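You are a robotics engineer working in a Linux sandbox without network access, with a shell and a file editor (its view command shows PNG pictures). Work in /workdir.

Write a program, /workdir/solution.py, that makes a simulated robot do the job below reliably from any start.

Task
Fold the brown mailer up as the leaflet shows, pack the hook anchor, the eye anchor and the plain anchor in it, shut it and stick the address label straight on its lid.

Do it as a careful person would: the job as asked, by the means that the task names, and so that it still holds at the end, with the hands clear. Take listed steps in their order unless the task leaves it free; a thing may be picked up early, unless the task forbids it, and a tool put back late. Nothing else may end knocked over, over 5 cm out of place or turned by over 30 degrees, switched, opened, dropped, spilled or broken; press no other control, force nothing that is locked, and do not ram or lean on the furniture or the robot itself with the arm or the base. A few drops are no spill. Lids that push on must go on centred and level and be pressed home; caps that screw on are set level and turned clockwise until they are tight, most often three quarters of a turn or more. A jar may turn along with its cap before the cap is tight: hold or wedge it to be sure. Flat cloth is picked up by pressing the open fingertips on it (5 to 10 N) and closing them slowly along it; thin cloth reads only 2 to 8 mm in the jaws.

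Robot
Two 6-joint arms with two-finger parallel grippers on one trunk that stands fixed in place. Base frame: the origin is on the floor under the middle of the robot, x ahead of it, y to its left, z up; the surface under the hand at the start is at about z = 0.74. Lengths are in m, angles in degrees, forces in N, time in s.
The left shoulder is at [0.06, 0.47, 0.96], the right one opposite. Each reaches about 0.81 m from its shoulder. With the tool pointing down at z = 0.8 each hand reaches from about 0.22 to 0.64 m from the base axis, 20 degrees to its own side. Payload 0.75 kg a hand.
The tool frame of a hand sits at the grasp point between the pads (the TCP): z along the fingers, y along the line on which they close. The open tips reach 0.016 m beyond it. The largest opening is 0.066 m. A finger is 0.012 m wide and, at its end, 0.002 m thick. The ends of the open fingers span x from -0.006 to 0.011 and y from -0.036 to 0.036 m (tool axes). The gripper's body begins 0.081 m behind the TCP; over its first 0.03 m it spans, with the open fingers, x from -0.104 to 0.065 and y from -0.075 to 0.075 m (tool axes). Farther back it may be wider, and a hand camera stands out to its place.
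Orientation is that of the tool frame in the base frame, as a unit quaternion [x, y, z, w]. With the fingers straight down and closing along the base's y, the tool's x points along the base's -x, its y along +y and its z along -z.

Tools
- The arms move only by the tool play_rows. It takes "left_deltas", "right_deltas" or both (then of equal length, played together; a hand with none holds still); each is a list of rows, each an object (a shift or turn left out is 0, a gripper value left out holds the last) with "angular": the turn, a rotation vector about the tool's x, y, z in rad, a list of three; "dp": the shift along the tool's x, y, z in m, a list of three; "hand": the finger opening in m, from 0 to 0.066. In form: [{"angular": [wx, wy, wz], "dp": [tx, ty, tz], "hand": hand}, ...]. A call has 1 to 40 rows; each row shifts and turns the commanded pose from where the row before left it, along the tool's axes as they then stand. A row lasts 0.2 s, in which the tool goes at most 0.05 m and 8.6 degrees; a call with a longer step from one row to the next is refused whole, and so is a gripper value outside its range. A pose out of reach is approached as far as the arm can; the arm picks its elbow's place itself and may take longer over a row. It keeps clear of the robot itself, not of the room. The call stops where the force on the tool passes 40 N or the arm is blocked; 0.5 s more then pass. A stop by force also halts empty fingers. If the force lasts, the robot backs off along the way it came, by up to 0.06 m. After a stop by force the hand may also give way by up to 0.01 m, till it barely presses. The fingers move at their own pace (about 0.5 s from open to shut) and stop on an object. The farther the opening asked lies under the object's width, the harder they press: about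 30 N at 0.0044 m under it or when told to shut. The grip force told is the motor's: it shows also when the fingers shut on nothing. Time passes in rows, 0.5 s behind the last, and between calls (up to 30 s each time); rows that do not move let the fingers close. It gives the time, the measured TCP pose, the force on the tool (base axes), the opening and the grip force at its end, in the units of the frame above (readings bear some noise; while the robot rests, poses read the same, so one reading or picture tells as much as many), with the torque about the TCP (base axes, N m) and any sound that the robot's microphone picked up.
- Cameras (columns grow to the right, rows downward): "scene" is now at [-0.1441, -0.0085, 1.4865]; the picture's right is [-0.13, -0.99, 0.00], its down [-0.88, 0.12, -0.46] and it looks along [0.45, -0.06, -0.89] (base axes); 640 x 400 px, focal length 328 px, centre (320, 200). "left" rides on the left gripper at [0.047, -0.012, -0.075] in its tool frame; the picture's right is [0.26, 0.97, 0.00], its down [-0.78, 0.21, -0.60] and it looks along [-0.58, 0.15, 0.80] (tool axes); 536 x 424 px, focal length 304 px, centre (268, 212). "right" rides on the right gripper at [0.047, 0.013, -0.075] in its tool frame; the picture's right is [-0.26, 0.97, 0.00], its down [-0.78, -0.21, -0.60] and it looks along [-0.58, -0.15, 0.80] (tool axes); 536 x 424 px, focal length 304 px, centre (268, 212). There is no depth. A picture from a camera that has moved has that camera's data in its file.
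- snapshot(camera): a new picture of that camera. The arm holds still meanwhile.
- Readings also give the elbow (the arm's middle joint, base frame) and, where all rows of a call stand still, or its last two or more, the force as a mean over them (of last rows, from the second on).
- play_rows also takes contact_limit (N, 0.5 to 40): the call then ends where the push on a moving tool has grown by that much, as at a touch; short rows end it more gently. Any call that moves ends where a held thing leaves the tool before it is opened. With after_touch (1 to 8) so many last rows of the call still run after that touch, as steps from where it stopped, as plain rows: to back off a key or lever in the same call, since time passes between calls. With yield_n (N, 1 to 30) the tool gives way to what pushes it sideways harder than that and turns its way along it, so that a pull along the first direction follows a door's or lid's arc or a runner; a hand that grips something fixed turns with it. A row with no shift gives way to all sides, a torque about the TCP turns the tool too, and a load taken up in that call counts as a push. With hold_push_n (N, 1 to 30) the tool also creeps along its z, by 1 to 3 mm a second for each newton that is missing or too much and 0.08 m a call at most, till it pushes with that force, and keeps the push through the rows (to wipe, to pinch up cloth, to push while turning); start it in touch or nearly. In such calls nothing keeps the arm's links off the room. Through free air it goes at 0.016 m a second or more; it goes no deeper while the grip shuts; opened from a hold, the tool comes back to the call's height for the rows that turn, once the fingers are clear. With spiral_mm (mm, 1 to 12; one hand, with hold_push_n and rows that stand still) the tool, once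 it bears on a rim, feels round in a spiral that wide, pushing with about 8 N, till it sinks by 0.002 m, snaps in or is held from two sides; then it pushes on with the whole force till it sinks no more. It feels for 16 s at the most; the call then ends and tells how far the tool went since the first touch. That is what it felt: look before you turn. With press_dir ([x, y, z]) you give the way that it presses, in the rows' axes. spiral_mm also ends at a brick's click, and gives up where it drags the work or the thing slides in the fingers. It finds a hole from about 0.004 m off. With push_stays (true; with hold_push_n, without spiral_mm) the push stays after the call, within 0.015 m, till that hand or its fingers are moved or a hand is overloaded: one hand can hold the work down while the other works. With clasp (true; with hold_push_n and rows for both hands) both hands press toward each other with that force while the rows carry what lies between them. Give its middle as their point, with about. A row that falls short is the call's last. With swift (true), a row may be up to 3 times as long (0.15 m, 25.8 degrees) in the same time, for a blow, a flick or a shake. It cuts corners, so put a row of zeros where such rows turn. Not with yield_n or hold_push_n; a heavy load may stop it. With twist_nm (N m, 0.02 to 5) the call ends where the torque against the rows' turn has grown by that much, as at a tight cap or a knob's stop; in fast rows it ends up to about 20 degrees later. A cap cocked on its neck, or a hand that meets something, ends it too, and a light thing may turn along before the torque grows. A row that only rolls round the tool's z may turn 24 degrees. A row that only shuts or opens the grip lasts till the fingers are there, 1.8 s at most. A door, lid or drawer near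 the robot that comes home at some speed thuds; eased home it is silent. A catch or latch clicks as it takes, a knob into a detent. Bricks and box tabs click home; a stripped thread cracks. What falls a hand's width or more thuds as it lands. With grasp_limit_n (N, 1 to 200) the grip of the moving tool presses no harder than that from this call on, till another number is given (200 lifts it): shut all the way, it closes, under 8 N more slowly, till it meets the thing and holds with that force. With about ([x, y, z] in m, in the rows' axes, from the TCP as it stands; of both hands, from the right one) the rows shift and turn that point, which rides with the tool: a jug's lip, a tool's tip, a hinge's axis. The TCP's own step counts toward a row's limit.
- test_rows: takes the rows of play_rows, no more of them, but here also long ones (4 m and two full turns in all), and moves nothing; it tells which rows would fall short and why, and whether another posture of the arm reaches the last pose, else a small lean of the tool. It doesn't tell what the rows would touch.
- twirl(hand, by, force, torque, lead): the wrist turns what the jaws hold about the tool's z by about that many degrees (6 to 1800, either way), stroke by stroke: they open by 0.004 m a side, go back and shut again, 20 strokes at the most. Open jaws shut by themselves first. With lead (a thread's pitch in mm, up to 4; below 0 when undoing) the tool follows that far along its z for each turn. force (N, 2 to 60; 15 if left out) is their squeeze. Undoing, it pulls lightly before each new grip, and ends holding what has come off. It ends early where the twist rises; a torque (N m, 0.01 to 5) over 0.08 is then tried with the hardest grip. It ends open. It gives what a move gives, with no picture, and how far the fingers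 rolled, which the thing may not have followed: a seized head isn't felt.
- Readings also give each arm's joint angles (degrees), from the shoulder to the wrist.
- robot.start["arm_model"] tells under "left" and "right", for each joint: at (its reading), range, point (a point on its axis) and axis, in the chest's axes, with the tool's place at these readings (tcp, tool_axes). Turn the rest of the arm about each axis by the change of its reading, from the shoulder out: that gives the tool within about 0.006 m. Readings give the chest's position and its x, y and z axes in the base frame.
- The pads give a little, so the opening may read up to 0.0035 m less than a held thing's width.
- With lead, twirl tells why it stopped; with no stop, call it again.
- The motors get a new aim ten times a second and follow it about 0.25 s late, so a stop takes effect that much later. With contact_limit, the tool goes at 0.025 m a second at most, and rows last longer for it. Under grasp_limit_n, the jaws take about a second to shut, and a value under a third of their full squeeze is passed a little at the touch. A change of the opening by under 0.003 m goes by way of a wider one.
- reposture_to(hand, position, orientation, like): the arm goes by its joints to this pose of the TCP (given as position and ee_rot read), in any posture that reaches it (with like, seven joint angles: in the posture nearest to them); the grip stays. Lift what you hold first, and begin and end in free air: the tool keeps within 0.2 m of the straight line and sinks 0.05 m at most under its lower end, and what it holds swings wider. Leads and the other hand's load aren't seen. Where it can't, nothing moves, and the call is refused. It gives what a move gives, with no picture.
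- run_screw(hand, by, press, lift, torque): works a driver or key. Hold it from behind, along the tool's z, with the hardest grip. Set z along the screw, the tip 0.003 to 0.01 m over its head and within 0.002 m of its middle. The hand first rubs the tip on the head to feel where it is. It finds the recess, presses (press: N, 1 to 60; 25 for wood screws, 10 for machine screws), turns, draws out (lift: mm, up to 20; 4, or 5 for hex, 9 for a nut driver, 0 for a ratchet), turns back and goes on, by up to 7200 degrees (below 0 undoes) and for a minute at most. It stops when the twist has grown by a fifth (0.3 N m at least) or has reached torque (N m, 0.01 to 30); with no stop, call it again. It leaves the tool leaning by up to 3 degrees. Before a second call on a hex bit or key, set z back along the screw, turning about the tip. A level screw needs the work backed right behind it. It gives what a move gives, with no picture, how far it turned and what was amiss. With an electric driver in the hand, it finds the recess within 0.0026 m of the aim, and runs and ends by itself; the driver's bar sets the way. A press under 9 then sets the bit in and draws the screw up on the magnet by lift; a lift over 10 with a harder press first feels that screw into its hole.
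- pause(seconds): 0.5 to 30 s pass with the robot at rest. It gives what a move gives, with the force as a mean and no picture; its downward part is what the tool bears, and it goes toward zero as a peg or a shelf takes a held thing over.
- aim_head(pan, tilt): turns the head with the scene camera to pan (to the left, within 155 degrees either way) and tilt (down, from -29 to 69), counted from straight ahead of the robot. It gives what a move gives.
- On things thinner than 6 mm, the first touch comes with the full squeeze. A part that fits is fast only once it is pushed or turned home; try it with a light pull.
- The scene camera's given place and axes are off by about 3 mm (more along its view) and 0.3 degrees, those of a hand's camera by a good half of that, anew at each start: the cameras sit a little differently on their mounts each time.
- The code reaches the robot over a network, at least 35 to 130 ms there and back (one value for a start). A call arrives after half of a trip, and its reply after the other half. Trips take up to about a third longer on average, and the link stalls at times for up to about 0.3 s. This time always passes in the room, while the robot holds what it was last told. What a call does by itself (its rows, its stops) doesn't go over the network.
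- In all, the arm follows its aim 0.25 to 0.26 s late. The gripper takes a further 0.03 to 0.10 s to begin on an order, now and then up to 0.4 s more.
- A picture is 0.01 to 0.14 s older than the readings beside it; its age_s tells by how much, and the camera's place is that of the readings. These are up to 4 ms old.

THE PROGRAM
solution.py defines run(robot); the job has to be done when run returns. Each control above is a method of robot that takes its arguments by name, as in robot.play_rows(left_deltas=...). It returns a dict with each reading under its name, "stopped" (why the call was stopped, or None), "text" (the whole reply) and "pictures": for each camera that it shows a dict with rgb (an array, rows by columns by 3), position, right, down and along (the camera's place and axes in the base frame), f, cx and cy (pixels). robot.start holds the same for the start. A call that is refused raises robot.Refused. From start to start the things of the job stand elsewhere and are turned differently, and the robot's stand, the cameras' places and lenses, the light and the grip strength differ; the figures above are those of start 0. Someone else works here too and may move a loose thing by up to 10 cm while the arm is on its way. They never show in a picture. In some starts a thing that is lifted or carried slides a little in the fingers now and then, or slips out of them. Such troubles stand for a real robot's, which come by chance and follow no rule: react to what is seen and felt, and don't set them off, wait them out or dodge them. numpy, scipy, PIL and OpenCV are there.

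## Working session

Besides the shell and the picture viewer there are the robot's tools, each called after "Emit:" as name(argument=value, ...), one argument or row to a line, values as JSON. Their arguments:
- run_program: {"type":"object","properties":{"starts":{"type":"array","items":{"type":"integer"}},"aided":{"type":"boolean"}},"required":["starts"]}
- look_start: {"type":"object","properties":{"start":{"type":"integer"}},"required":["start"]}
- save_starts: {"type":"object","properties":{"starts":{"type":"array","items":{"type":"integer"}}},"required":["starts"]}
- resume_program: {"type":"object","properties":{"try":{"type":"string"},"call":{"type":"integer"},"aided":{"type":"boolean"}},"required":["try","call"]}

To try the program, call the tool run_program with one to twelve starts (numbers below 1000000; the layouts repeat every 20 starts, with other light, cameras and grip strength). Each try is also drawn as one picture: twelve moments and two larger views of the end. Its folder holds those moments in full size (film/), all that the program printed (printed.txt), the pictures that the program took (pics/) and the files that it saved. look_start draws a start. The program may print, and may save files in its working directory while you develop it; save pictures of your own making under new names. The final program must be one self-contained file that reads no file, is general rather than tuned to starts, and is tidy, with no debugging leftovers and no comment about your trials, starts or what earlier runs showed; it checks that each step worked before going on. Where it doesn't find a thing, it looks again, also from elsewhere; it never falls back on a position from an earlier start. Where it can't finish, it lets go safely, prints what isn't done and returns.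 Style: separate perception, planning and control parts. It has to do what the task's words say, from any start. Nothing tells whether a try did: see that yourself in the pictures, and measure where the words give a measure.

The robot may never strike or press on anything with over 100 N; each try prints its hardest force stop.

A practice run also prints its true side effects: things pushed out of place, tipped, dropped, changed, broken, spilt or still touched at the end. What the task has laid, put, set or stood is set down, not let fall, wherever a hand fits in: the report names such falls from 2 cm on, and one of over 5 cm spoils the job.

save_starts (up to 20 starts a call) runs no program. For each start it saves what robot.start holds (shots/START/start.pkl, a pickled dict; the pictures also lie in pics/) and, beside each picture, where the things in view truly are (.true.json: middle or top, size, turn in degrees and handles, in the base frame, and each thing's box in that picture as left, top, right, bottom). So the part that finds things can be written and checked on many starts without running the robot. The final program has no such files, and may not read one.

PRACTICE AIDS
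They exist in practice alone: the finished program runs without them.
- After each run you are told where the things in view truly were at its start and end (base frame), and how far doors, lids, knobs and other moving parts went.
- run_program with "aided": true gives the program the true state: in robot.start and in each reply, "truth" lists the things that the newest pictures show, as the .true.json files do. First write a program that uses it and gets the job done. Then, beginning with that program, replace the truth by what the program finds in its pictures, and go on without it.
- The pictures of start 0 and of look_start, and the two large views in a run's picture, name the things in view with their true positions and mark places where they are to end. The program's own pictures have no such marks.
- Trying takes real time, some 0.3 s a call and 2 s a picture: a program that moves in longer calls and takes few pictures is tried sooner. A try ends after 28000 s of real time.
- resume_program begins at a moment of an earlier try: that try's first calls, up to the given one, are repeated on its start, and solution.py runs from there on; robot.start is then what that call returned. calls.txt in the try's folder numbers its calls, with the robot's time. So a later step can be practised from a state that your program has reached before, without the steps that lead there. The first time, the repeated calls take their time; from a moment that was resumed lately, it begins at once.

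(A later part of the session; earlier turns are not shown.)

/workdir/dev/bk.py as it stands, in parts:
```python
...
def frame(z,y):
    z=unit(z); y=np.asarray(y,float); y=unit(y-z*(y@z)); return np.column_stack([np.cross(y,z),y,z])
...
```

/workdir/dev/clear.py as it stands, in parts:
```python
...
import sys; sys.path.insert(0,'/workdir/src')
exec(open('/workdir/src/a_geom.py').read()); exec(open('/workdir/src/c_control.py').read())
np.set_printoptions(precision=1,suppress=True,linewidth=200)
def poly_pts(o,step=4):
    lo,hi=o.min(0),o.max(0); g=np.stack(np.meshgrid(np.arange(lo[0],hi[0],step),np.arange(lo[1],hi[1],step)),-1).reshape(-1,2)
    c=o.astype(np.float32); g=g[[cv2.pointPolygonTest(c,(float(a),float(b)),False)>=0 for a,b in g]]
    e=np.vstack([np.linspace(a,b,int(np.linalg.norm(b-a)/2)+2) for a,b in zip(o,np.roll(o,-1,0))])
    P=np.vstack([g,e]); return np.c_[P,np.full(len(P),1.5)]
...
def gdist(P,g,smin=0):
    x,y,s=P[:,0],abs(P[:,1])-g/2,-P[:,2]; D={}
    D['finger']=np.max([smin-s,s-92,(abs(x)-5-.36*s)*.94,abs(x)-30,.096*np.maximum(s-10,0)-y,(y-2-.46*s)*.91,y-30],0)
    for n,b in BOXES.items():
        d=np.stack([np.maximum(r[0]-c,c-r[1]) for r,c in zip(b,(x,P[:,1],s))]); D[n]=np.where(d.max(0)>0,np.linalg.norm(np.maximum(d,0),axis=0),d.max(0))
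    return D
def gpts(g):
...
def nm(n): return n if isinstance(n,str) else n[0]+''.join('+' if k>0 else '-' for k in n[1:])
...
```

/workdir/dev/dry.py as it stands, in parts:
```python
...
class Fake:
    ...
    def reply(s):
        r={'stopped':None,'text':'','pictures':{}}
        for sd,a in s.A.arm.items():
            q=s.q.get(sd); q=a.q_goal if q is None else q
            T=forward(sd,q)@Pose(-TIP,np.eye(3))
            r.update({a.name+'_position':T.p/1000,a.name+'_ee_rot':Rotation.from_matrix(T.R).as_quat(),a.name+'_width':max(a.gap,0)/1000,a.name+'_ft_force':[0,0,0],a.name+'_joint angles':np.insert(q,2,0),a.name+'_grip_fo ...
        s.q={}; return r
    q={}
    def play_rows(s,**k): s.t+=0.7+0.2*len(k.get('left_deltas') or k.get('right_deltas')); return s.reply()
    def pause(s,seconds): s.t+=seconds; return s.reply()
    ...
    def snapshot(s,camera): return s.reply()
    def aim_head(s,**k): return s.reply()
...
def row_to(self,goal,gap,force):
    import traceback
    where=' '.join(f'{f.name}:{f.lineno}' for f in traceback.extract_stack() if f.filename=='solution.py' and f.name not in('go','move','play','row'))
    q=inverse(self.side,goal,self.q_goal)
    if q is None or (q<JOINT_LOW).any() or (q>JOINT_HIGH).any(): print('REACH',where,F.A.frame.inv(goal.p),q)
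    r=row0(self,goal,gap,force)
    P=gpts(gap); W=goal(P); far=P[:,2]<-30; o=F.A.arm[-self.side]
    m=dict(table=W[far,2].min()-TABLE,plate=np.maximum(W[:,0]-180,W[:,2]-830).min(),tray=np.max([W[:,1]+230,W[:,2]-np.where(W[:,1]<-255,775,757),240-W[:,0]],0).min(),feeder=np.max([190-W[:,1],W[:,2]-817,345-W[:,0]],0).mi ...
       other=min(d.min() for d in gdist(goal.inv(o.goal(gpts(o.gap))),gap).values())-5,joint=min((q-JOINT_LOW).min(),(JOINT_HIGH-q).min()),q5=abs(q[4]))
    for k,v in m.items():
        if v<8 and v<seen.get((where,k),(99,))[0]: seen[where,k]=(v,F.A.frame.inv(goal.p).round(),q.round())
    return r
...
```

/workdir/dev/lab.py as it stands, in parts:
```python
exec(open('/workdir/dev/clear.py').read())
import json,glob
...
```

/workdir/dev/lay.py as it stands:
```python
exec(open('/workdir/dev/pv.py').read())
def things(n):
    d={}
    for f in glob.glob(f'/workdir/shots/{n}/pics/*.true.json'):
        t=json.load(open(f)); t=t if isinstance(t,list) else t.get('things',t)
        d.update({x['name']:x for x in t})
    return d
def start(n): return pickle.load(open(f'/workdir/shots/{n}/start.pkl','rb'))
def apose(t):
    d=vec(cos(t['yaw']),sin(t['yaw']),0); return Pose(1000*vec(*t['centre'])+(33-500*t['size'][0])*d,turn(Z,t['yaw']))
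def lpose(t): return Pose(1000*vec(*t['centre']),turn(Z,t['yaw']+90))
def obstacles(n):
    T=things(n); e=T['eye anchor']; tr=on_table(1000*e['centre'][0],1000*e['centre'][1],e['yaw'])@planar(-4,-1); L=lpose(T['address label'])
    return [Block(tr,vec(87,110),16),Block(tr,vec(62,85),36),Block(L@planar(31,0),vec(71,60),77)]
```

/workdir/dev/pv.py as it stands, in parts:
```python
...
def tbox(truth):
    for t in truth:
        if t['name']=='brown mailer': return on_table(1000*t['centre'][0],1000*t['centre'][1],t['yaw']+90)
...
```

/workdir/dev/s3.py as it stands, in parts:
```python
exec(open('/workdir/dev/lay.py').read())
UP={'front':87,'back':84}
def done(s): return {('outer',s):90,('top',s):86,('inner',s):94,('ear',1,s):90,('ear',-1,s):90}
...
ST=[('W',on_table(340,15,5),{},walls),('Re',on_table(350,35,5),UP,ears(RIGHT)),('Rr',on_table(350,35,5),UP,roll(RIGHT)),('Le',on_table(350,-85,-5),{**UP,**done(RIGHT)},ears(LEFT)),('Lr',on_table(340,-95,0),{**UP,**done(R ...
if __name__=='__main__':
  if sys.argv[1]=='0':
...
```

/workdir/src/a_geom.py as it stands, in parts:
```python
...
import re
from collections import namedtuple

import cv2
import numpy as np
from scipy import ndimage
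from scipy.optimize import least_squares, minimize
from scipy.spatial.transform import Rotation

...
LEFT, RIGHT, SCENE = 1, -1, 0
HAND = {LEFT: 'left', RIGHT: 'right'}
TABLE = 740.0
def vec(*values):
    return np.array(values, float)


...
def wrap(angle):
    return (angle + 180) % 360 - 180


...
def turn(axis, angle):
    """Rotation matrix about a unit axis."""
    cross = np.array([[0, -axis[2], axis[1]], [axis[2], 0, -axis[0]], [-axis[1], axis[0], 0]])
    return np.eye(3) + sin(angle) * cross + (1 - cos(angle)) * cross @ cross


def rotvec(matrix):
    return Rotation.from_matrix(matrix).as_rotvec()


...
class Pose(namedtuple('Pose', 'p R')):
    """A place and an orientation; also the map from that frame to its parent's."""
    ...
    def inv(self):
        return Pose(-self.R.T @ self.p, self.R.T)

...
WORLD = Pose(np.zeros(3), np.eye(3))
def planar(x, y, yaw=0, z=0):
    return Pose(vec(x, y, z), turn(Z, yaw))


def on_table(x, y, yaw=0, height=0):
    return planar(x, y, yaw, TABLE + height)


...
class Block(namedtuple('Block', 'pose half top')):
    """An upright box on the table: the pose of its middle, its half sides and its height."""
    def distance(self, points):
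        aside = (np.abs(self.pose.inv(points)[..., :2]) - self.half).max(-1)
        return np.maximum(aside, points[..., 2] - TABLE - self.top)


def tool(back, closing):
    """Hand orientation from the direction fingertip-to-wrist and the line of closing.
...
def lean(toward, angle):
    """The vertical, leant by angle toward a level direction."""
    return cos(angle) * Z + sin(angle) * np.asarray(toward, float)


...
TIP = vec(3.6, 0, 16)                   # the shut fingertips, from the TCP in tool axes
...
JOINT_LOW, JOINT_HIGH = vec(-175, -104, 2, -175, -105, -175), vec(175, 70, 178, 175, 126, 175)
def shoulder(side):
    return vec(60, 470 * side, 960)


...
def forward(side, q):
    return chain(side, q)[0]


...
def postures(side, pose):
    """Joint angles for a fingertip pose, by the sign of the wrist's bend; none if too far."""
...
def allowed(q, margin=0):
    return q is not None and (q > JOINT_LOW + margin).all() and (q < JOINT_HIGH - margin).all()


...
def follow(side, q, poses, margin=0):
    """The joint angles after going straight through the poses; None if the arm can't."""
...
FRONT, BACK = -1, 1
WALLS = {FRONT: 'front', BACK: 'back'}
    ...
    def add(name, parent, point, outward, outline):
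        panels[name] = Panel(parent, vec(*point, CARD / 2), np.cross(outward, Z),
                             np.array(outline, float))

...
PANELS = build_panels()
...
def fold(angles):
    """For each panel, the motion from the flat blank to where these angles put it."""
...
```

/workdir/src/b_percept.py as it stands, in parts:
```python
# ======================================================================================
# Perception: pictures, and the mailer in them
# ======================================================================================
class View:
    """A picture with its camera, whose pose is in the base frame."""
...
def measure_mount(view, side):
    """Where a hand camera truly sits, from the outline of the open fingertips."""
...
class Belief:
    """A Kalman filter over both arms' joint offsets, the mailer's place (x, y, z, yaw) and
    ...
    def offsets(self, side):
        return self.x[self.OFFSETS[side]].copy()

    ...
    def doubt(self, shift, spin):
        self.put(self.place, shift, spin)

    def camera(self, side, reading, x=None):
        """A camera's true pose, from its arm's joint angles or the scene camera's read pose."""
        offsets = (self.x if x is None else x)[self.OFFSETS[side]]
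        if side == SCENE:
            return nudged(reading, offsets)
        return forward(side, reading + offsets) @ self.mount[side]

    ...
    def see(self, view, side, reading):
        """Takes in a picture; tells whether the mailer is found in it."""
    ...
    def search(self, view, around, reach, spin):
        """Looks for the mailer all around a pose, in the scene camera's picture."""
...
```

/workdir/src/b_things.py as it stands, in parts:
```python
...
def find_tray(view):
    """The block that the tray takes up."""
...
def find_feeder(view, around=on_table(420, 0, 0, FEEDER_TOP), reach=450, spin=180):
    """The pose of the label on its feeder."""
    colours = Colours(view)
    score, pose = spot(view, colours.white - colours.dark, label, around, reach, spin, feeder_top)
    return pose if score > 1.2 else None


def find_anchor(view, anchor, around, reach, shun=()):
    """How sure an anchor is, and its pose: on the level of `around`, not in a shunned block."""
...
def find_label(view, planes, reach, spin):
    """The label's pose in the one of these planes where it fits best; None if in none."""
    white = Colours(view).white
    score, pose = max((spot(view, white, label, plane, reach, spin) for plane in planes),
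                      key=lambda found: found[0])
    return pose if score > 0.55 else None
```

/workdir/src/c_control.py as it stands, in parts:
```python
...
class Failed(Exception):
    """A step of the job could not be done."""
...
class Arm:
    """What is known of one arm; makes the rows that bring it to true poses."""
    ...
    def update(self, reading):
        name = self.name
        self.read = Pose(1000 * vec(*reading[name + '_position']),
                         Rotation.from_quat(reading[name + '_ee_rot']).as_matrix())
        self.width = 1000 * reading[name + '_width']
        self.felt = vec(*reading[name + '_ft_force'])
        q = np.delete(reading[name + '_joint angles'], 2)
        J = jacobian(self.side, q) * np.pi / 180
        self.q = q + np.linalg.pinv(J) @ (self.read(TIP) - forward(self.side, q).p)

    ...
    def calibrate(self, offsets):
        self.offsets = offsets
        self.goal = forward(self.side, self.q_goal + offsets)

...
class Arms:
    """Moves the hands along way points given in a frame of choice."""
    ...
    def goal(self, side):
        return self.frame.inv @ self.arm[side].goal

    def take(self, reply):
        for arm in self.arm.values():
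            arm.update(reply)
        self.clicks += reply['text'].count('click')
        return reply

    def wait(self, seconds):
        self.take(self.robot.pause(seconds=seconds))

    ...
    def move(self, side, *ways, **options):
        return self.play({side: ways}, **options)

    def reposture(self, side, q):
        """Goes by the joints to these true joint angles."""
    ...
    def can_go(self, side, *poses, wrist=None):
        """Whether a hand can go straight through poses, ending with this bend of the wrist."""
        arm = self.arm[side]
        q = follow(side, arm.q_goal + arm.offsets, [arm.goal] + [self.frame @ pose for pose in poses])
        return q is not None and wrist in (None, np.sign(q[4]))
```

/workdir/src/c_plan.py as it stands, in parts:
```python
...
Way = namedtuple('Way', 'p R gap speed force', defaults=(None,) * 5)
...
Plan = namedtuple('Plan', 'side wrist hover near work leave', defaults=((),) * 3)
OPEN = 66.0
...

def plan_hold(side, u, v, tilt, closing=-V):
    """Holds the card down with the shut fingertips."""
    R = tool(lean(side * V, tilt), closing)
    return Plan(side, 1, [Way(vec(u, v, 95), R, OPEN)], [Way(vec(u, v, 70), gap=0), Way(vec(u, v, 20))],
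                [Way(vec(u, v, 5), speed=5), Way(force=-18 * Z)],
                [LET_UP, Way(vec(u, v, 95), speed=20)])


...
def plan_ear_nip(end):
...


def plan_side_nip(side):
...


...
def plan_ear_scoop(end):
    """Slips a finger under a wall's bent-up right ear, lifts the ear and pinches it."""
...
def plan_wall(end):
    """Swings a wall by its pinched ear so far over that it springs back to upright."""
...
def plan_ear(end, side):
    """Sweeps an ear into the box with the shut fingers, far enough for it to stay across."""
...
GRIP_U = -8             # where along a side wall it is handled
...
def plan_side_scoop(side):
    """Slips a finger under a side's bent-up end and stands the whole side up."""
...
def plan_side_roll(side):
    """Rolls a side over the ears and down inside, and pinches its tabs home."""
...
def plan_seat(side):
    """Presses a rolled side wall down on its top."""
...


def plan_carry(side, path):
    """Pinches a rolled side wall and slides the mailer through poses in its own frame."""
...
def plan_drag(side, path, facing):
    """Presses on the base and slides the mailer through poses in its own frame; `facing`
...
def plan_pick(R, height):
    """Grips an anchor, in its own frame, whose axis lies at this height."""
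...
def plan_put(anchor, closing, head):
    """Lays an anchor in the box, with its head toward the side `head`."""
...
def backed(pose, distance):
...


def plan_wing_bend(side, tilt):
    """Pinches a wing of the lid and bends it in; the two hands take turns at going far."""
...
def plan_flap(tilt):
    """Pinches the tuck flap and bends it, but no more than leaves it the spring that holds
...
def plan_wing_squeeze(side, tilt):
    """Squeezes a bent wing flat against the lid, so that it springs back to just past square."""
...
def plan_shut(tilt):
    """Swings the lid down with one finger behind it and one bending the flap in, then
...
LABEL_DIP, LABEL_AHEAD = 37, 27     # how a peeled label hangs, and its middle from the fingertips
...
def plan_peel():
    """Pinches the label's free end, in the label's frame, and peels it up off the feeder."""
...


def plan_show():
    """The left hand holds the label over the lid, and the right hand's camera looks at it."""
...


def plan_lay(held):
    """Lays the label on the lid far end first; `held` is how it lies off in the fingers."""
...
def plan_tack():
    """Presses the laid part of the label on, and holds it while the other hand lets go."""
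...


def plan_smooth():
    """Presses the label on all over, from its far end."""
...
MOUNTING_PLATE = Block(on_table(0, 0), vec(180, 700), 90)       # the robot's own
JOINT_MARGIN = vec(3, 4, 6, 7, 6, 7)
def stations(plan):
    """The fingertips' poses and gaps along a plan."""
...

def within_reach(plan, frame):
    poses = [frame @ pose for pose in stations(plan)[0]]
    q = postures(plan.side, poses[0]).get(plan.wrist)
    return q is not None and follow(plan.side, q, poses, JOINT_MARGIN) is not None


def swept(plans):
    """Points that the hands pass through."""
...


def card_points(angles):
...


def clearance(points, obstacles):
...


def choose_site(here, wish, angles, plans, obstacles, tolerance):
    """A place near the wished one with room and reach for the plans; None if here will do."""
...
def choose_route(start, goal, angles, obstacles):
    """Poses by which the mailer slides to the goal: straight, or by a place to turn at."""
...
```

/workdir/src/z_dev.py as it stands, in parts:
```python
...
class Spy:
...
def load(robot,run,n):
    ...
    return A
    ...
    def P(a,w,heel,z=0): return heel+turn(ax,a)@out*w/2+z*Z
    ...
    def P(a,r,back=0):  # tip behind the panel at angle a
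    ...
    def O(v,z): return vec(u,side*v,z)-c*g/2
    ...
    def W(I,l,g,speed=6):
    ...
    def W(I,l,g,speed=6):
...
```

```bash
cd /workdir; cat >> src/c_plan.py <<'E'


def choose_packing(anchor, place, height, mailer, angles):
    """The plans to pick an anchor from its place and to lay it in the mailer, or None."""
    card = mailer(card_points(angles))
    card = card[card[:, 2] > TABLE + 30]
    inward = np.sign(place.R[:, 1] @ (shoulder(RIGHT) - place.p)) * V
    options = []
    for tilt, closing, turned in product((0, 12, 24), (V, -V), (-U, U)):
        R = tool(lean(inward, tilt), closing)
        pick = plan_pick(R, height)
        put = plan_put(anchor, turned, np.sign(V @ tool(Z, turned) @ R.T @ U))
        hand, entry = place(swept([pick])), mailer @ stations(put)[0][0]
        room = min(cdist(hand, card).min(), MOUNTING_PLATE.distance(hand).min() + 15)
        spin = np.degrees(np.linalg.norm(rotvec((place.R @ R).T @ entry.R)))
        poses = [place @ pose for pose in stations(pick)[0]] + [mailer @ pose for pose in stations(put)[0]]
        if reachable(RIGHT, 1, poses):
            options.append((max(35 - room, 0) + tilt / 3 + spin / 30, len(options), (pick, put)))
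    return min(options)[2] if options else None
E
python3 - <<'E'
s=open('/workdir/src/c_plan.py').read()
s=s.replace('''def within_reach(plan, frame):
    poses = [frame @ pose for pose in stations(plan)[0]]
    q = postures(plan.side, poses[0]).get(plan.wrist)
    return q is not None and follow(plan.side, q, poses, JOINT_MARGIN) is not None
''','''def reachable(side, wrist, poses):
    q = postures(side, poses[0]).get(wrist)
    return allowed(q, JOINT_MARGIN) and follow(side, q, poses, JOINT_MARGIN) is not None


def within_reach(plan, frame):
    return reachable(plan.side, plan.wrist, [frame @ pose for pose in stations(plan)[0]])
''')
s=s.replace('''def plan_hold(side, u, v, tilt, closing=-V):''','''def plan_park(side):
    """Out of the scene camera's view, in the base frame."""
    return Plan(side, 1, [Way(vec(330, side * 420, 1000), tool(Z, V), OPEN)])


def plan_views(side):
    """Looks at the flat blank from three ways, by which the arm's joints are gauged."""
    views = (((-10, 130, 110), (0, 0.25, 1), V), ((10, 120, 70), (0.25, 0.7, 1), side * U),
             ((60, 140, 70), (0, 0.5, 1), V))
    flip = vec(1, side, 1)
    return [Plan(side, 1, [Way(flip * p, tool(flip * back, closing), OPEN)]) for p, back, closing in views]


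def plan_hold(side, u, v, tilt, closing=-V):''')
open('/workdir/src/c_plan.py','w').write(s)
s=open('/workdir/src/a_geom.py').read()
s=s.replace("from collections import namedtuple\n","from collections import namedtuple\nfrom functools import partial\nfrom itertools import product\n")
s=s.replace("from scipy.optimize import least_squares, minimize\n","from scipy.optimize import minimize\nfrom scipy.spatial.distance import cdist\n")
open('/workdir/src/a_geom.py','w').write(s)
E
cat > src/e_job.py <<'E'


CAMERAS = {**HAND, SCENE: 'scene'}
GAZES = ((0, 58), (20, 52), (-20, 52), (0, 45))     # the head's pan and tilt


class Eyes:
    """Takes the pictures, and keeps up to date what is known of the things and the arms."""

    def __init__(self, arms):
        self.arms, self.belief = arms, Belief()
        self.tray = self.feeder = self.gaze = None
        self.has_mailer = False
        self.gauged = set()

    def picture(self, side):
        """A new view, and the reading from which its camera's true pose follows."""
        reply = self.arms.take(self.arms.robot.snapshot(camera=CAMERAS[side]))
        view = View(reply['pictures'][CAMERAS[side]])
        if side != SCENE and side not in self.gauged:
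            self.belief.mount[side] = measure_mount(view, side)
            self.gauged.add(side)
        return view, view.pose if side == SCENE else self.arms.arm[side].q

    def view(self, side):
        """A new view with its camera's true pose."""
        view, reading = self.picture(side)
        view.pose = self.belief.camera(side, reading)
        return view

    def look(self, side):
        """Finds the mailer about where it is believed to be."""
        view, reading = self.picture(side)
        if not self.belief.see(view, side, reading):
            self.belief.doubt(10, 4)
            if not self.belief.see(view, side, reading):
                raise Failed('the mailer does not look as expected')
        for hand, arm in self.arms.arm.items():
            arm.calibrate(self.belief.offsets(hand))
        self.arms.frame = self.belief.place

    def gazes(self):
        """Turns the head to one gaze after the other."""
        for gaze in GAZES:
            if gaze != self.gaze:
                self.arms.take(self.arms.robot.aim_head(pan=gaze[0], tilt=gaze[1]))
                self.gaze = gaze
            yield gaze

    def survey(self):
        """Finds the mailer, the tray and the feeder anew with the scene camera."""
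        mailer, tray, feeder = False, None, None
        for _ in self.gazes():
            view, reading = self.picture(SCENE)
            if self.has_mailer:
                mailer = mailer or self.belief.search(view, self.belief.place, 130, 40)
            else:
                mailer = mailer or self.belief.search(view, on_table(370, -20), 180, 180)
            view.pose = self.belief.camera(SCENE, reading)
            tray, feeder = tray or find_tray(view), feeder or find_feeder(view)
            self.tray, self.feeder = tray or self.tray, feeder or self.feeder
            if mailer and self.tray and self.feeder:
                self.has_mailer, self.arms.frame = True, self.belief.place
                return
        raise Failed('the mailer, the tray or the label is not to be seen')

    def obstacles(self):
        return [self.tray, Block(self.tray.pose, self.tray.half - 25, 36),
                Block(self.feeder @ planar(31, 0), vec(71, 60), FEEDER_TOP + 2)]

    def anchor(self, anchor):
        """Finds an anchor with the scene camera: in the tray, or else on the table."""
        mailer = Block(self.belief.place, vec(62, 104), 60)
        for _ in self.gazes():
            view = self.view(SCENE)
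            for around, reach, shun in ((self.tray.pose @ planar(0, 0, 0, 16), 100, [mailer]),
                                        (on_table(400, -200, 0, 9), 200, [mailer, self.tray])):
                score, pose = find_anchor(view, anchor, around, reach, shun)
                if score > 0.2:
                    return pose
        raise Failed(f'the {anchor.name} anchor is not to be seen')


def require(condition, complaint):
    if not condition:
        raise Failed(complaint)


class Hands:
    """Plays plans, with a look at the mailer before the fingers come close."""

    def __init__(self, arms, eyes):
        self.arms, self.eyes = arms, eyes

    def play(self, part, *plans, **options):
        """Plays one part of the plans together."""
        options.setdefault('learn', part in ('hover', 'near'))
        require(self.arms.play({plan.side: getattr(plan, part) for plan in plans}, **options),
                'a hand was stopped on its way')

    def swing_points(self, side):
        """Places in free air beside the mailer, where a wrist may turn over."""
        x, y, _ = self.eyes.belief.place.p
        return [self.arms.frame.inv(vec(x + dx, y + side * dy, TABLE + height))
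                for height in (180, 230) for dy in (240, 300) for dx in (-10, -60, 40)]

    def prepare(self, plan):
        """Brings an arm into a posture from which it can go straight to a plan's start."""
        arms, side, first = self.arms, plan.side, stations(plan)[0][0]
        if arms.can_go(side, first, wrist=plan.wrist):
            return
        points = self.swing_points(side)
        entry = next((arms.frame @ Pose(p, first.R) for p in points if reachable(
            side, plan.wrist, [arms.frame @ Pose(p, first.R), arms.frame @ first])), None)
        require(entry, f'the {HAND[side]} arm cannot reach its work')
        now = arms.goal(side)
        if np.linalg.norm(now.p - points[0]) > 30 and side * (now.p - points[0]) @ V < 30:
            out = next((p for p in points if arms.can_go(side, Pose(p, now.R))), None)
            require(out is not None and arms.move(side, Way(out)), f'the {HAND[side]} arm is stuck')
        arms.reposture(side, postures(side, entry)[plan.wrist])

    def hover(self, *plans, **options):
        for plan in plans:
            self.prepare(plan)
        self.play('hover', *plans, **options)

    def look(self, *plans):
        for plan in plans:
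            self.eyes.look(plan.side)

    def approach(self, *plans):
        self.hover(*plans)
        self.look(*plans)
        self.play('near', *plans)

    def work(self, *plans):
        self.approach(*plans)
        self.play('work', *plans)

    def holds(self, side, least, most=OPEN):
        return least < self.arms.arm[side].width < most

    def let_go(self):
        """Takes both hands off whatever they press or pinch, and backs them out of the work."""
        self.arms.frame = WORLD
        for side, arm in self.arms.arm.items():
            pose = arm.pose
            if pose.p[2] < TABLE + 240 and abs(pose.p[1] - self.eyes.belief.place.p[1]) < 330:
                gap = min(max(arm.width, arm.gap) + 12, OPEN)
                self.arms.move(side, Way(gap=gap, force=0 * Z), Way(), grasp_limit_n=200)
                ways = [Pose(backed(pose, back) + up * Z, pose.R) for back, up in ((40, 5), (40, 70))]
                for way in ways:
                    if self.arms.can_go(side, way):
                        self.arms.move(side, Way(way.p, speed=15))

    def park(self):
        self.arms.frame = WORLD
        self.hover(*map(plan_park, HAND), learn=False)


# ======================================================================================
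# The job
# ======================================================================================

class Job:
    TRIES = 3

    def __init__(self, robot):
        self.arms = Arms(robot)
        self.eyes = Eyes(self.arms)
        self.hands = Hands(self.arms, self.eyes)
        self.belief = self.eyes.belief
        self.rolled = []

    def steps(self):
        return [('gauge the arms', self.gauge),
                *[(f'raise the {WALLS[end]} wall', partial(self.raise_wall, end)) for end in WALLS],
                *[(f'{what} on the {HAND[side]}', partial(step, side)) for side in (RIGHT, LEFT)
                  for what, step in (('fold the ears in', self.fold_ears), ('roll the side', self.roll_side))],
                ('seat the sides', self.seat_sides),
                *[(f'pack the {anchor.name} anchor', partial(self.pack, anchor)) for anchor in ANCHORS],
                ('bend the wings', self.bend_wings), ('bend the flap', self.bend_flap),
                ('square the wings', self.square_wings), ('shut the lid', self.shut_lid),
                ('stick the label on', self.stick_label), ('smooth the label', self.smooth_label)]

    def attempt(self, name, step):
        """Does a step, beginning anew where it goes wrong; tells whether it is done."""
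        for _ in range(self.TRIES):
            try:
                self.hands.park()
                self.eyes.survey()
                step()
                return True
            except (Failed, self.arms.robot.Refused) as trouble:
                print(f'Trying to {name}: {trouble}.')
                self.hands.let_go()
        return False

    def angle(self, name):
        return self.belief.angles[name]

    def expect(self, *creases):
        for crease in creases:
            self.belief.expect(*crease)

    def gauge(self):
        for plans in zip(*map(plan_views, HAND)):
            x, y, _ = np.clip(self.belief.place.p, (300, -40, 0), (380, 10, 0))
            self.arms.frame = on_table(x, y)
            self.hands.hover(*plans)
            self.hands.look(*plans)

    def bring(self, wish, plans):
        """Slides the mailer to where there is room and reach for the plans."""
        for stroke in range(8):
            here, angles, obstacles = self.belief.place, self.belief.angles, self.eyes.obstacles()
            site = choose_site(here, wish, angles, plans, obstacles, 1.5 + stroke)
            if site is None:
                return
            route = choose_route(here, site, angles, obstacles)
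            self.slide([pose for pose in route[1:] if abs(wrap(pose.yaw - here.yaw)) < 42])
        raise Failed('the mailer does not come to its place')

    def slide(self, route):
        def plans():
            place = self.belief.place
            path = [planar(*(place.inv @ pose).p[:2], pose.yaw - place.yaw) for pose in route]
            if self.rolled:
                return [plan_carry(self.rolled[0], path)]
            return [plan_drag(side, path, planar(0, 0, -place.yaw)) for side in HAND]

        self.hands.hover(*plans())
        self.hands.look(*plans())
        moves = plans()
        for part in ('near', 'work', 'leave'):
            self.hands.play(part, *moves)
        self.belief.put(route[-1], 8, 4)
        self.hands.park()
        self.eyes.survey()

    def nip(self, plan, crease):
        """Bends a flat edge up far enough for a finger to get under it."""
        self.hands.approach(plan)
        self.hands.play('work', plan, grasp_limit_n=6)
        self.hands.play('leave', plan, grasp_limit_n=200)
        self.expect((crease, 11, 8))
        self.hands.look(plan)
        require(self.angle(crease) > 5, 'the edge did not come up')

    def raise_wall(self, end):
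        hands, wall, ear = self.hands, WALLS[end], ('ear', end, RIGHT)
        holds = {FRONT: [plan_hold(LEFT, 25, 30, 35, V)],
                 BACK: [plan_hold(LEFT, 5, 20, 20, V), plan_hold(LEFT, -20, 204, 10, V)]}[end]
        nip, scoop, swing = plan_ear_nip(end), plan_ear_scoop(end), plan_wall(end)
        self.bring(on_table(340, 15, 5), [*holds, nip, scoop, swing])
        hands.work(holds[0])
        self.nip(nip, ear)
        hands.work(scoop)
        require(hands.holds(RIGHT, 0.9), 'the ear is not in the fingers')
        hands.play('near', swing, learn=False)
        for hold, next_hold in zip(holds, holds[1:]):
            hands.play('leave', hold)
            hands.play('hover', next_hold)
            for part in ('near', 'work'):
                hands.play(part, next_hold)
        hands.play('work', swing)
        self.arms.wait(6)
        hands.play('leave', swing)
        self.expect((wall, 86, 10), (ear, 0, 10), (('ear', end, LEFT), -10, 10))
        if end == BACK:
            self.expect(*[(name, 0, 5) for name in ('lid', 'flap', ('wing', LEFT), ('wing', RIGHT))])
        hands.play('leave', holds[-1])
        hands.look(swing, holds[-1])
        require(abs(self.angle(wall) - 88) < 18, 'the wall does not stand')

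    def fold_ears(self, side):
        hands, hold = self.hands, plan_hold(-side, GRIP_U, -side * 30, 20)
        nip, sweeps = plan_side_nip(side), {end: plan_ear(end, side) for end in (BACK, FRONT)}
        wish = {RIGHT: on_table(350, 35, 10), LEFT: on_table(360, -90, -8)}[side]
        self.bring(wish, [hold, nip, *sweeps.values()])
        self.nip(nip, ('inner', side))
        hands.work(hold)
        for end, sweep_in in sweeps.items():
            hands.work(sweep_in)
            self.arms.wait(12)
            hands.play('leave', sweep_in)
            self.expect((('ear', end, side), 88, 12), (WALLS[end], self.angle(WALLS[end]), 4))
            hands.look(sweep_in)
            require(self.angle(('ear', end, side)) > 70, 'an ear sprang back')
        hands.play('leave', hold)

    def roll_side(self, side):
        hands, hold = self.hands, plan_hold(-side, GRIP_U, -side * 30, 20)
        scoop, roll = plan_side_scoop(side), plan_side_roll(side)
        wish = {RIGHT: on_table(340, 45, 5), LEFT: on_table(340, -95, 0)}[side]
        self.bring(wish, [hold, scoop, roll])
        hands.work(hold)
        hands.work(scoop)
        hands.play('leave', scoop)
        self.expect((('outer', side), 39, 12), (('top', side), 0, 5), (('inner', side), 15, 8))
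        hands.approach(roll)
        require(self.angle(('outer', side)) > 22, 'the side did not come up')
        hands.play('work', roll)
        hands.play('leave', roll)
        self.expect((('outer', side), 90, 2), (('top', side), 80, 8), (('inner', side), 100, 8),
                    *[(('ear', end, side), 90, 0) for end in WALLS], *[(wall, 88, 3) for wall in WALLS.values()])
        hands.look(roll)
        self.rolled.append(side)
        hands.play('leave', hold)

    def lid_tilt(self):
        return self.angle('back') + self.angle('lid') - 90

    def come_to_packing_place(self):
        plans = [*[plan(side, -6) for side in HAND for plan in (plan_wing_bend, plan_wing_squeeze)],
                 *map(plan_seat, HAND), plan_flap(-6), plan_shut(-6), plan_put(ANCHORS[0], -U, LEFT)]
        self.bring(on_table(390, -25), plans)

    def seat_sides(self):
        self.come_to_packing_place()
        plans = [plan_seat(side) for side in HAND]
        self.hands.work(*plans)
        self.hands.play('leave', *plans)
        for side in HAND:
            self.expect((('outer', side), 90, 0), (('top', side), 86, 0), (('inner', side), 94, 0))

    def pack(self, anchor):
        arms, eyes, hands = self.arms, self.eyes, self.hands
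        self.come_to_packing_place()

        def packing(pose):
            height = pose.p[2] - TABLE
            arms.frame = pose @ planar(0, 0, 0, -height)
            plans = choose_packing(anchor, arms.frame, height, self.belief.place, self.belief.angles)
            require(plans, 'the anchor is out of reach')
            return plans

        pose = eyes.anchor(anchor)
        hands.hover(packing(pose)[0])
        score, pose = find_anchor(eyes.view(RIGHT), anchor, pose, 45)
        require(score > 0.4, 'the anchor is not where it was')
        pick, put = packing(pose)
        hands.hover(pick)
        hands.play('near', pick)
        hands.play('work', pick)
        hands.play('leave', pick, carrying=True)
        require(hands.holds(RIGHT, 8, 20), 'the anchor is not in the fingers')
        arms.frame = self.belief.place
        hands.play('hover', put, carrying=True)
        hands.look(put)
        hands.play('near', put, carrying=True)
        hands.play('work', put, carrying=True)
        hands.play('leave', put)

    def bend_wings(self):
        self.come_to_packing_place()
        self.hands.hover(*[plan_wing_bend(side, self.lid_tilt()) for side in HAND])
        for side in HAND:
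            self.eyes.look(side)
        plans = [plan_wing_bend(side, self.lid_tilt()) for side in HAND]
        for part in ('near', 'work', 'leave'):
            self.hands.play(part, *plans)
        self.expect(*[(('wing', side), 58, 12) for side in HAND], ('lid', self.angle('lid'), 5))
        self.belief.doubt(5, 2)
        self.hands.look(*plans)

    def bend_flap(self):
        plan = plan_flap(self.lid_tilt())
        self.hands.work(plan)
        self.hands.play('leave', plan)
        self.expect(('flap', 60, 12), ('lid', self.angle('lid'), 5))
        self.belief.doubt(5, 2)
        self.hands.look(plan)

    def square_wings(self):
        plans = [plan_wing_squeeze(side, self.lid_tilt()) for side in HAND]
        self.hands.work(*plans)
        self.hands.play('leave', *plans)
        self.expect(*[(('wing', side), 99, 10) for side in HAND], ('lid', self.angle('lid'), 5))
        self.belief.doubt(5, 2)
        self.hands.look(*plans)

    def shut_lid(self):
        plan = plan_shut(self.lid_tilt())
        self.hands.work(plan)
        self.arms.wait(10)
        self.hands.play('leave', plan)
        self.expect(('back', 90, 0), ('lid', 90, 5), ('flap', 90, 0), *[(('wing', side), 90, 0) for side in HAND])
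        self.belief.doubt(5, 2)
        self.hands.look(plan)

    def stick_label(self):
        arms, eyes, hands = self.arms, self.eyes, self.hands
        show, watch = plan_show()
        peel, tack = plan_peel(), plan_tack()
        arms.frame = eyes.feeder
        hands.hover(peel)
        arms.frame = find_feeder(eyes.view(LEFT), eyes.feeder, 30, 18)
        require(arms.frame, 'the label is not where it was')
        for part in ('near', 'work', 'leave'):
            hands.play(part, peel)
        arms.frame = self.belief.place
        hands.hover(watch)
        hands.look(watch)
        hands.play('hover', show, carrying=True)
        tips = arms.arm[LEFT].pose.p
        hanging = Pose(tips, arms.frame.R @ turn(V, LABEL_DIP)) @ planar(LABEL_AHEAD, 0)
        found = find_label(eyes.view(RIGHT), [hanging], 20, 24)
        require(found, 'the label is not in the fingers')
        lay = plan_lay(hanging.inv @ found)
        for part in ('hover', 'near', 'work'):
            hands.play(part, lay, carrying=True)
        hands.hover(tack)
        hands.play('near', tack)
        hands.play('work', tack)
        hands.play('leave', lay)
        hands.play('leave', tack)

    def smooth_label(self):
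        plan = plan_smooth()
        self.hands.work(plan)
        self.hands.play('leave', plan)


def run(robot):
    job = Job(robot)
    steps_left = job.steps()
    while steps_left and job.attempt(*steps_left[0]):
        steps_left.pop(0)
    if steps_left:
        print('Not done:', '; '.join(name for name, _ in steps_left))
    job.hands.park()
E
python3 - <<'E'
import json
t=json.load(open('/workdir/shots/0/pics/000_scene.true.json'))
t=t if isinstance(t,list) else t.get('things',t)
for x in t: print(json.dumps(x)[:330])
E
ls runs/052_start18/pics | head
```

```text
{"name": "brown mailer", "centre": [0.329, 0.023, 0.741], "size": [0.196, 0.113, 0.003], "yaw": -116.0, "tilt": 0, "foot_top_z": [0.74, 0.743], "box": [241, 145, 325, 200]}
{"name": "hook anchor", "centre": [0.398, -0.319, 0.755], "size": [0.116, 0.038, 0.021], "yaw": -89.0, "tilt": 8, "foot_top_z": [0.736, 0.773], "box": [383, 128, 423, 139]}
{"name": "brown mailer inside", "top": [0.332, 0.021, 0.743], "size": [0.152, 0.086], "yaw": -116.0}
{"name": "eye anchor", "centre": [0.463, -0.319, 0.755], "size": [0.116, 0.04, 0.021], "yaw": -90.0, "tilt": 8, "foot_top_z": [0.736, 0.773], "box": [378, 111, 416, 121]}
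{"name": "plain anchor", "centre": [0.529, -0.3, 0.756], "size": [0.08, 0.02, 0.021], "yaw": -90.0, "tilt": 5, "foot_top_z": [0.745, 0.767], "box": [372, 95, 400, 103]}
{"name": "address label", "centre": [0.513, 0.257, 0.815], "size": [0.055, 0.08, 0.0], "yaw": -82.0, "tilt": 0, "foot_top_z": [0.815, 0.816], "box": [177, 96, 200, 122]}
{"name": "brown mailer front wall", "centre": [0.252, 0.06, 0.741], "moves": "turns", "axis": [0.44, 0.9, 0.0], "pivot": [0.278, 0.048, 0.741], "now": 0.0, "shut_open": [90.0, 0.0], "box": [233, 179, 311, 208]}
{"name": "brown mailer left front ear", "centre": [0.306, 0.167, 0.741], "handles": [[0.318, 0.183, 0.741]], "moves": "turns", "axis": [0.9, -0.44, 0.0], "pivot": [0.293, 0.146, 0.741], "now": -0.0, "shut_open": [90.0, 0.0], "box": [218, 175, 242, 196]}
{"name": "brown mailer left outer wall", "centre": [0.385, 0.137, 0.741], "moves": "turns", "axis": [0.9, -0.44, 0.0], "pivot": [0.372, 0.111, 0.741], "now": -0.0, "shut_open": [90.0, 0.0], "box": [221, 140, 258, 179]}
{"name": "brown mailer back wall", "centre": [0.406, -0.015, 0.741], "moves": "turns", "axis": [-0.44, -0.9, 0.0], "pivot": [0.379, -0.002, 0.741], "now": -0.0, "shut_open": [90.0, 0.0], "box": [260, 130, 331, 163]}
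{"name": "brown mailer right outer wall", "centre": [0.273, -0.092, 0.741], "moves": "turns", "axis": [-0.9, 0.44, 0.0], "pivot": [0.286, -0.066, 0.741], "now": -0.0, "shut_open": [90.0, 0.0], "box": [312, 164, 347, 202]}
{"name": "brown mailer left wall top", "centre": [0.399, 0.166, 0.741], "moves": "turns", "axis": [0.9, -0.44, 0.0], "pivot": [0.397, 0.163, 0.741], "now": 0.0, "shut_open": [90.0, 0.0], "box": [220, 140, 238, 172]}
{"name": "brown mailer right wall top", "centre": [0.258, -0.121, 0.741], "moves": "turns", "axis": [-0.9, 0.44, 0.0], "pivot": [0.26, -0.118, 0.741], "now": 0.0, "shut_open": [90.0, 0.0], "box": [336, 170, 348, 200]}
{"name": "orange sample tray", "centre": [0.462, -0.315, 0.748], "size": [0.17, 0.215, 0.016], "yaw": -90.0, "tilt": 0, "foot_top_z": [0.74, 0.756], "box": [361, 87, 435, 152]}
{"name": "brown mailer left back ear", "centre": [0.457, 0.093, 0.741], "handles": [[0.462, 0.113, 0.741]], "moves": "turns", "axis": [0.9, -0.44, 0.0], "pivot": [0.448, 0.07, 0.741], "now": 0.0, "shut_open": [90.0, 0.0], "box": [243, 129, 267, 145]}
{"name": "brown mailer right back ear", "centre": [0.352, -0.122, 0.741], "handles": [[0.34, -0.138, 0.741]], "moves": "turns", "axis": [-0.9, 0.44, 0.0], "pivot": [0.364, -0.1, 0.741], "now": 0.0, "shut_open": [90.0, 0.0], "box": [325, 148, 347, 168]}
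355_right.json
355_right.png
358_right.json
358_right.png
359_left.json
359_left.png
361_right.json
361_right.png
363_right.json
363_right.png
```

```bash
cd /workdir; cat > dev/dry2.py <<'E'
# dry run of the Job on a layout, with a robot that follows exactly and eyes that know
exec(open('/workdir/dev/lay.py').read()); exec(open('/workdir/src/e_job.py').read())
import traceback
src=open('/workdir/dev/clear.py').read(); exec(src[src.index('def poly_pts'):src.index('Q0=')])
PTS={n:p[::2] for n,p in PTS.items()}
GP={}
def gp(g):
    g=int(g/6)*6+3
    if g not in GP: GP[g]=gpts(g)[::2]
    return GP[g]
class Fake:
    class Refused(Exception): pass
    def __init__(s,n):
        s.start=start(n); s.t=0; s.calls=0; s.pics=0; s.q={k:np.delete(s.start[HAND[k]+'_joint angles'],2) for k in HAND}; s.gap={k:66 for k in HAND}; s.worst={}; s.job=None; s.O=obstacles(n); s.width={}; s.rep=0
        s.start=s.reply()
    def reply(s):
        r={'stopped':None,'text':'','pictures':{}}; s.calls+=1
        for k,q in s.q.items():
            T=forward(k,q)@Pose(-TIP,np.eye(3)); n=HAND[k]
            r.update({n+'_position':T.p/1000,n+'_ee_rot':Rotation.from_matrix(T.R).as_quat(),n+'_width':max(s.gap[k],0)/1000,n+'_ft_force':[0,0,0],n+'_joint angles':np.insert(q,2,0),n+'_grip_force':0})
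        return r
    def check(s,side,kind=''):
        st=[f for f in traceback.extract_stack() if f.filename=='<string>']
        fr=sys._getframe(); part=None; names=[]
        while fr:
            if fr.f_code.co_name=='play' and 'part' in fr.f_locals: part=fr.f_locals['part']
            if fr.f_code.co_name in dir(Job)+['park','prepare'] and not fr.f_code.co_name.startswith('_'): names.append(f'{fr.f_code.co_name}:{fr.f_lineno}')
            fr=fr.f_back
        where=f'{s.step}|{"<".join(n for n in names if not n.startswith("attempt"))}|{part or kind}|{HAND[side]}'
        q=s.q[side]; T=forward(side,q); g=s.gap[side]; P=gp(g); W=T(P); far=P[:,2]<-30; B=s.job.belief
        m=dict(table=W[far,2].min()-TABLE,plate=MOUNTING_PLATE.distance(W).min(),joint=min((q-JOINT_LOW).min(),(JOINT_HIGH-q).min())+3,q5=abs(q[4]))
        if 'pack' not in s.step: m['tray']=clearance(W,s.O[:2])
        else: m['tray']=clearance(W[far],s.O[:2])
        m['feeder']=clearance(W if 'stick' not in s.step else W[far],s.O[2:])
        o=forward(-side,s.q[-side])
        if np.linalg.norm(o.p-T.p)<400: m['other']=min(d.min() for d in gdist(T.inv(o(gp(s.gap[-side]))),g).values())-5
        if part in(None,'hover','near') or 'pack' in s.step:
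            F=fold(B.angles); L=T.inv@B.place
            if np.linalg.norm(L.p)<480:
              for n in PANELS:
                D=gdist((L@F[n])(PTS[n]),g,0); k=min(D,key=lambda k:D[k].min()); d=D[k].min()-1.5
                m['card '+nm(n)+' '+k]=d+(7 if part in('near','work') and k=='finger' else 0)
        for k,v in m.items():
            if v<8 and v<s.worst.get((where,k),(99,))[0]: s.worst[where,k]=(v,B.place.inv(T.p).round(),q.round())
    def pause(s,seconds): s.t+=seconds; return s.reply()
    def reposture_to(s,hand,like,**k):
        side=1 if hand=='left' else -1; s.t+=4; a=s.q[side]; b=np.delete(like,2); s.rep+=1
        for x in np.linspace(0,1,16): s.q[side]=a+x*(b-a); s.check(side,'repost')
        return s.reply()
    def play_rows(s,**k): s.t+=0.7+0.2*len(k.get('left_deltas') or k.get('right_deltas')); return s.reply()
    def snapshot(s,camera): return s.reply()
    def aim_head(s,**k): return s.reply()
def dry(n,verbose=True):
    F=Fake(n); T=things(n); job=Job(F); F.job=job; E=job.eyes; B=job.belief; B.put(tbox(T.values()),0,0)
    row0=Arm.row_to
    def row_to(self,goal,gap,force):
        r=row0(self,goal,gap,force); F.q[self.side]=self.q_goal; F.gap[self.side]=gap; F.check(self.side); return r
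    Arm.row_to=row_to
    def look(side): F.pics+=1; job.arms.frame=B.place
    def survey():
        F.pics+=1; job.arms.frame=B.place; E.tray=F.O[0]; E.feeder=lpose(T['address label'])
    E.look=look; E.survey=survey; E.view=lambda side:None
    E.anchor=lambda a:(lambda p:planar(*p.p[:2],p.yaw,TABLE+16))(apose(T[a.name+' anchor']))
    G=globals(); G['find_anchor']=lambda v,a,p,r,*k:(1,p); G['find_feeder']=lambda v,p,*a:p; G['find_label']=lambda v,p,*a:p[0]
    job.hands.holds=lambda *a:True
    sites=[]
    for name,step in job.steps():
        F.step=name; t=F.t; p=B.place
        try: job.hands.park(); survey(); step()
        except Failed as e: print(n,'FAILED',name,e,[f'{f.name}:{f.lineno}' for f in traceback.extract_tb(e.__traceback__)][1:]); break
        if np.linalg.norm(p.p-B.place.p)>1: sites.append(f'{name[:12]}({B.place.p[0]:.0f},{B.place.p[1]:.0f},{B.place.yaw:.0f})')
    Arm.row_to=row0
    print(n,'time',round(F.t),'calls',F.calls,'pics',F.pics,'repostures',F.rep,*sites,flush=True)
    return F
if __name__=='__main__':
    lim=float(sys.argv[1])
    for n in map(int,sys.argv[2:]):
        F=dry(n)
        for (w,k),v in F.worst.items():
            if v[0]<lim: print('   ',k,round(v[0]),w,v[1],v[2] if k in('joint','q5') else '')
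E
export OMP_NUM_THREADS=1; time timeout 500 python3 dev/dry2.py 6 18
```

```text
18 time 925 calls 273 pics 94 repostures 27 raise the fr(352,15,0) raise the ba(340,27,0) fold the ear(350,35,15) roll the sid(340,69,5) fold the ear(360,-90,-13) roll the sid(340,-95,-0) seat the sid(390,-25,0)
    other -17 raise the back wall|nip:244<raise_wall:257|work|right [  80. -113.   18.] 
    other -17 raise the back wall|nip:245<raise_wall:257|leave|right [  80. -113.   18.] 
    q5 2 raise the back wall|prepare:120<raise_wall:258|repost|right [ 168. -157.  261.] [ 36.  10. 109. -81.  -2. 111.]
    q5 2 fold the ears in on the right|prepare:120<park:158|repost|right [ 164. -258.  217.] [ 29.   4. 120. -57.   2.  50.]
    q5 1 fold the ears in on the right|prepare:120<fold_ears:284|repost|right [ 103. -213.  248.] [ 37.   9. 112. -78.   1. -59.]
    q5 2 roll the side on the right|prepare:120<park:158|repost|right [ 124. -242.  269.] [ 32.   9. 109. -72.  -2.  28.]
    card flap cam -6 roll the side on the right|slide:232<bring:221<roll_side:296|hover|left [11. 80. 93.] 
    card lid cam 0 roll the side on the right|slide:232<bring:221<roll_side:296|hover|left [11. 80. 93.] 
    card lid cam -12 roll the side on the right|slide:236<bring:221<roll_side:296|near|left [11. 80. 15.] 
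    card flap cam -5 roll the side on the right|slide:236<bring:221<roll_side:296|near|left [11. 80. 67.] 
    card wing+ cam -13 roll the side on the right|slide:236<bring:221<roll_side:296|near|left [11. 80. 15.] 
    card ear-- finger -2 roll the side on the right|slide:236<bring:221<roll_side:296|near|right [-30. -75.  15.] 
    card front finger 6 roll the side on the right|slide:236<bring:221<roll_side:296|near|right [-30. -75.  15.] 
    q5 3 roll the side on the right|prepare:120<roll_side:298|repost|right [ 164. -358.  324.] [ 24.  -4. 117. -84.   3.   7.]
    q5 1 roll the side on the right|prepare:120<roll_side:301|repost|right [ 132. -229.  274.] [ 37.   4. 114. -68.   1. -61.]
    other -5 roll the side on the right|roll_side:303|work|right [ -8. -95.  30.] 
    other -5 roll the side on the right|roll_side:304|leave|right [ -8. -95.  30.] 
    card flap cam 6 fold the ears in on the left|park:158<slide:238<bring:221<fold_ears:280|hover|right [  -6. -104.   97.] 
    card flap finger 6 fold the ears in on the left|fold_ears:282|hover|right [  2. -87. 127.] 
    card flap cam 5 fold the ears in on the left|fold_ears:282|hover|right [ -4. -53. 108.] 
    q5 3 fold the ears in on the left|prepare:120<fold_ears:284|repost|left [104. 202. 253.] [ 40.  15. 103. -83.  -3. -45.]
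    q5 2 roll the side on the left|prepare:120<park:158|repost|left [130. 232. 274.] [ 38.  15. 100. -71.   2.  34.]
    card flap cam 5 roll the side on the left|park:158|hover|right [ -4. -53. 108.] 
    card flap cam 6 roll the side on the left|slide:232<bring:221<roll_side:296|hover|right [  -6. -104.   97.] 
    q5 3 roll the side on the left|prepare:120<roll_side:298|repost|left [173. 310. 313.] [ 29.  -2. 116. -95.  -3.  12.]
    q5 3 roll the side on the left|prepare:120<roll_side:301|repost|left [140. 212. 273.] [ 41.   6. 111. -70.   3. -51.]
    other -5 roll the side on the left|roll_side:303|work|left [-8. 95. 30.] 
    other -5 roll the side on the left|roll_side:304|leave|left [-8. 95. 30.] 
    card lid rail 6 pack the hook anchor|pack:351|near|right [25. 17. 16.] 
    card lid rail 2 pack the hook anchor|pack:352|work|right [29. 17.  7.] 
    card front rail 6 pack the hook anchor|pack:352|work|right [29. 17.  7.] 
    card base finger -1 pack the hook anchor|pack:353|leave|right [29. 17.  7.] 
    card front rail 6 pack the hook anchor|pack:353|leave|right [29. 17.  7.] 
    card lid rail 2 pack the hook anchor|pack:353|leave|right [29. 17.  7.] 
    card flap rail 0 pack the eye anchor|pack:349|hover|right [-14.  17.  51.] 
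    card lid rail -1 pack the eye anchor|pack:349|hover|right [-14.  17.  37.] 
    card lid rail -2 pack the eye anchor|pack:351|near|right [-14.  17.  17.] 
    card lid rail -2 pack the eye anchor|pack:352|work|right [-14.  17.  14.] 
    card base finger 4 pack the eye anchor|pack:353|leave|right [-14.  17.   7.] 
    card front finger 4 pack the eye anchor|pack:353|leave|right [-14.  17.   7.] 
    card lid rail -2 pack the eye anchor|pack:353|leave|right [-14.  17.   7.] 
    card flap rail 0 pack the eye anchor|pack:353|leave|right [-14.  17.  47.] 
    card lid rail 1 pack the plain anchor|pack:351|near|right [ 6. 32. 17.] 
    card lid rail -1 pack the plain anchor|pack:352|work|right [ 8. 32.  7.] 
    card base finger 1 pack the plain anchor|pack:353|leave|right [ 8. 32.  7.] 
    card lid rail -1 pack the plain anchor|pack:353|leave|right [ 8. 32.  7.] 
    q5 2 stick the label on|prepare:120<stick_label:397|repost|left [ 90. 153. 299.] [ 39.   3. 113.  64.  -2.  24.]
    q5 1 smooth the label|prepare:120<park:158|repost|left [-12.  84. 206.] [ 52.   8. 118.  57.  -1.  38.]
real	1m0.192s
user	0m57.421s
sys	0m0.464s
```

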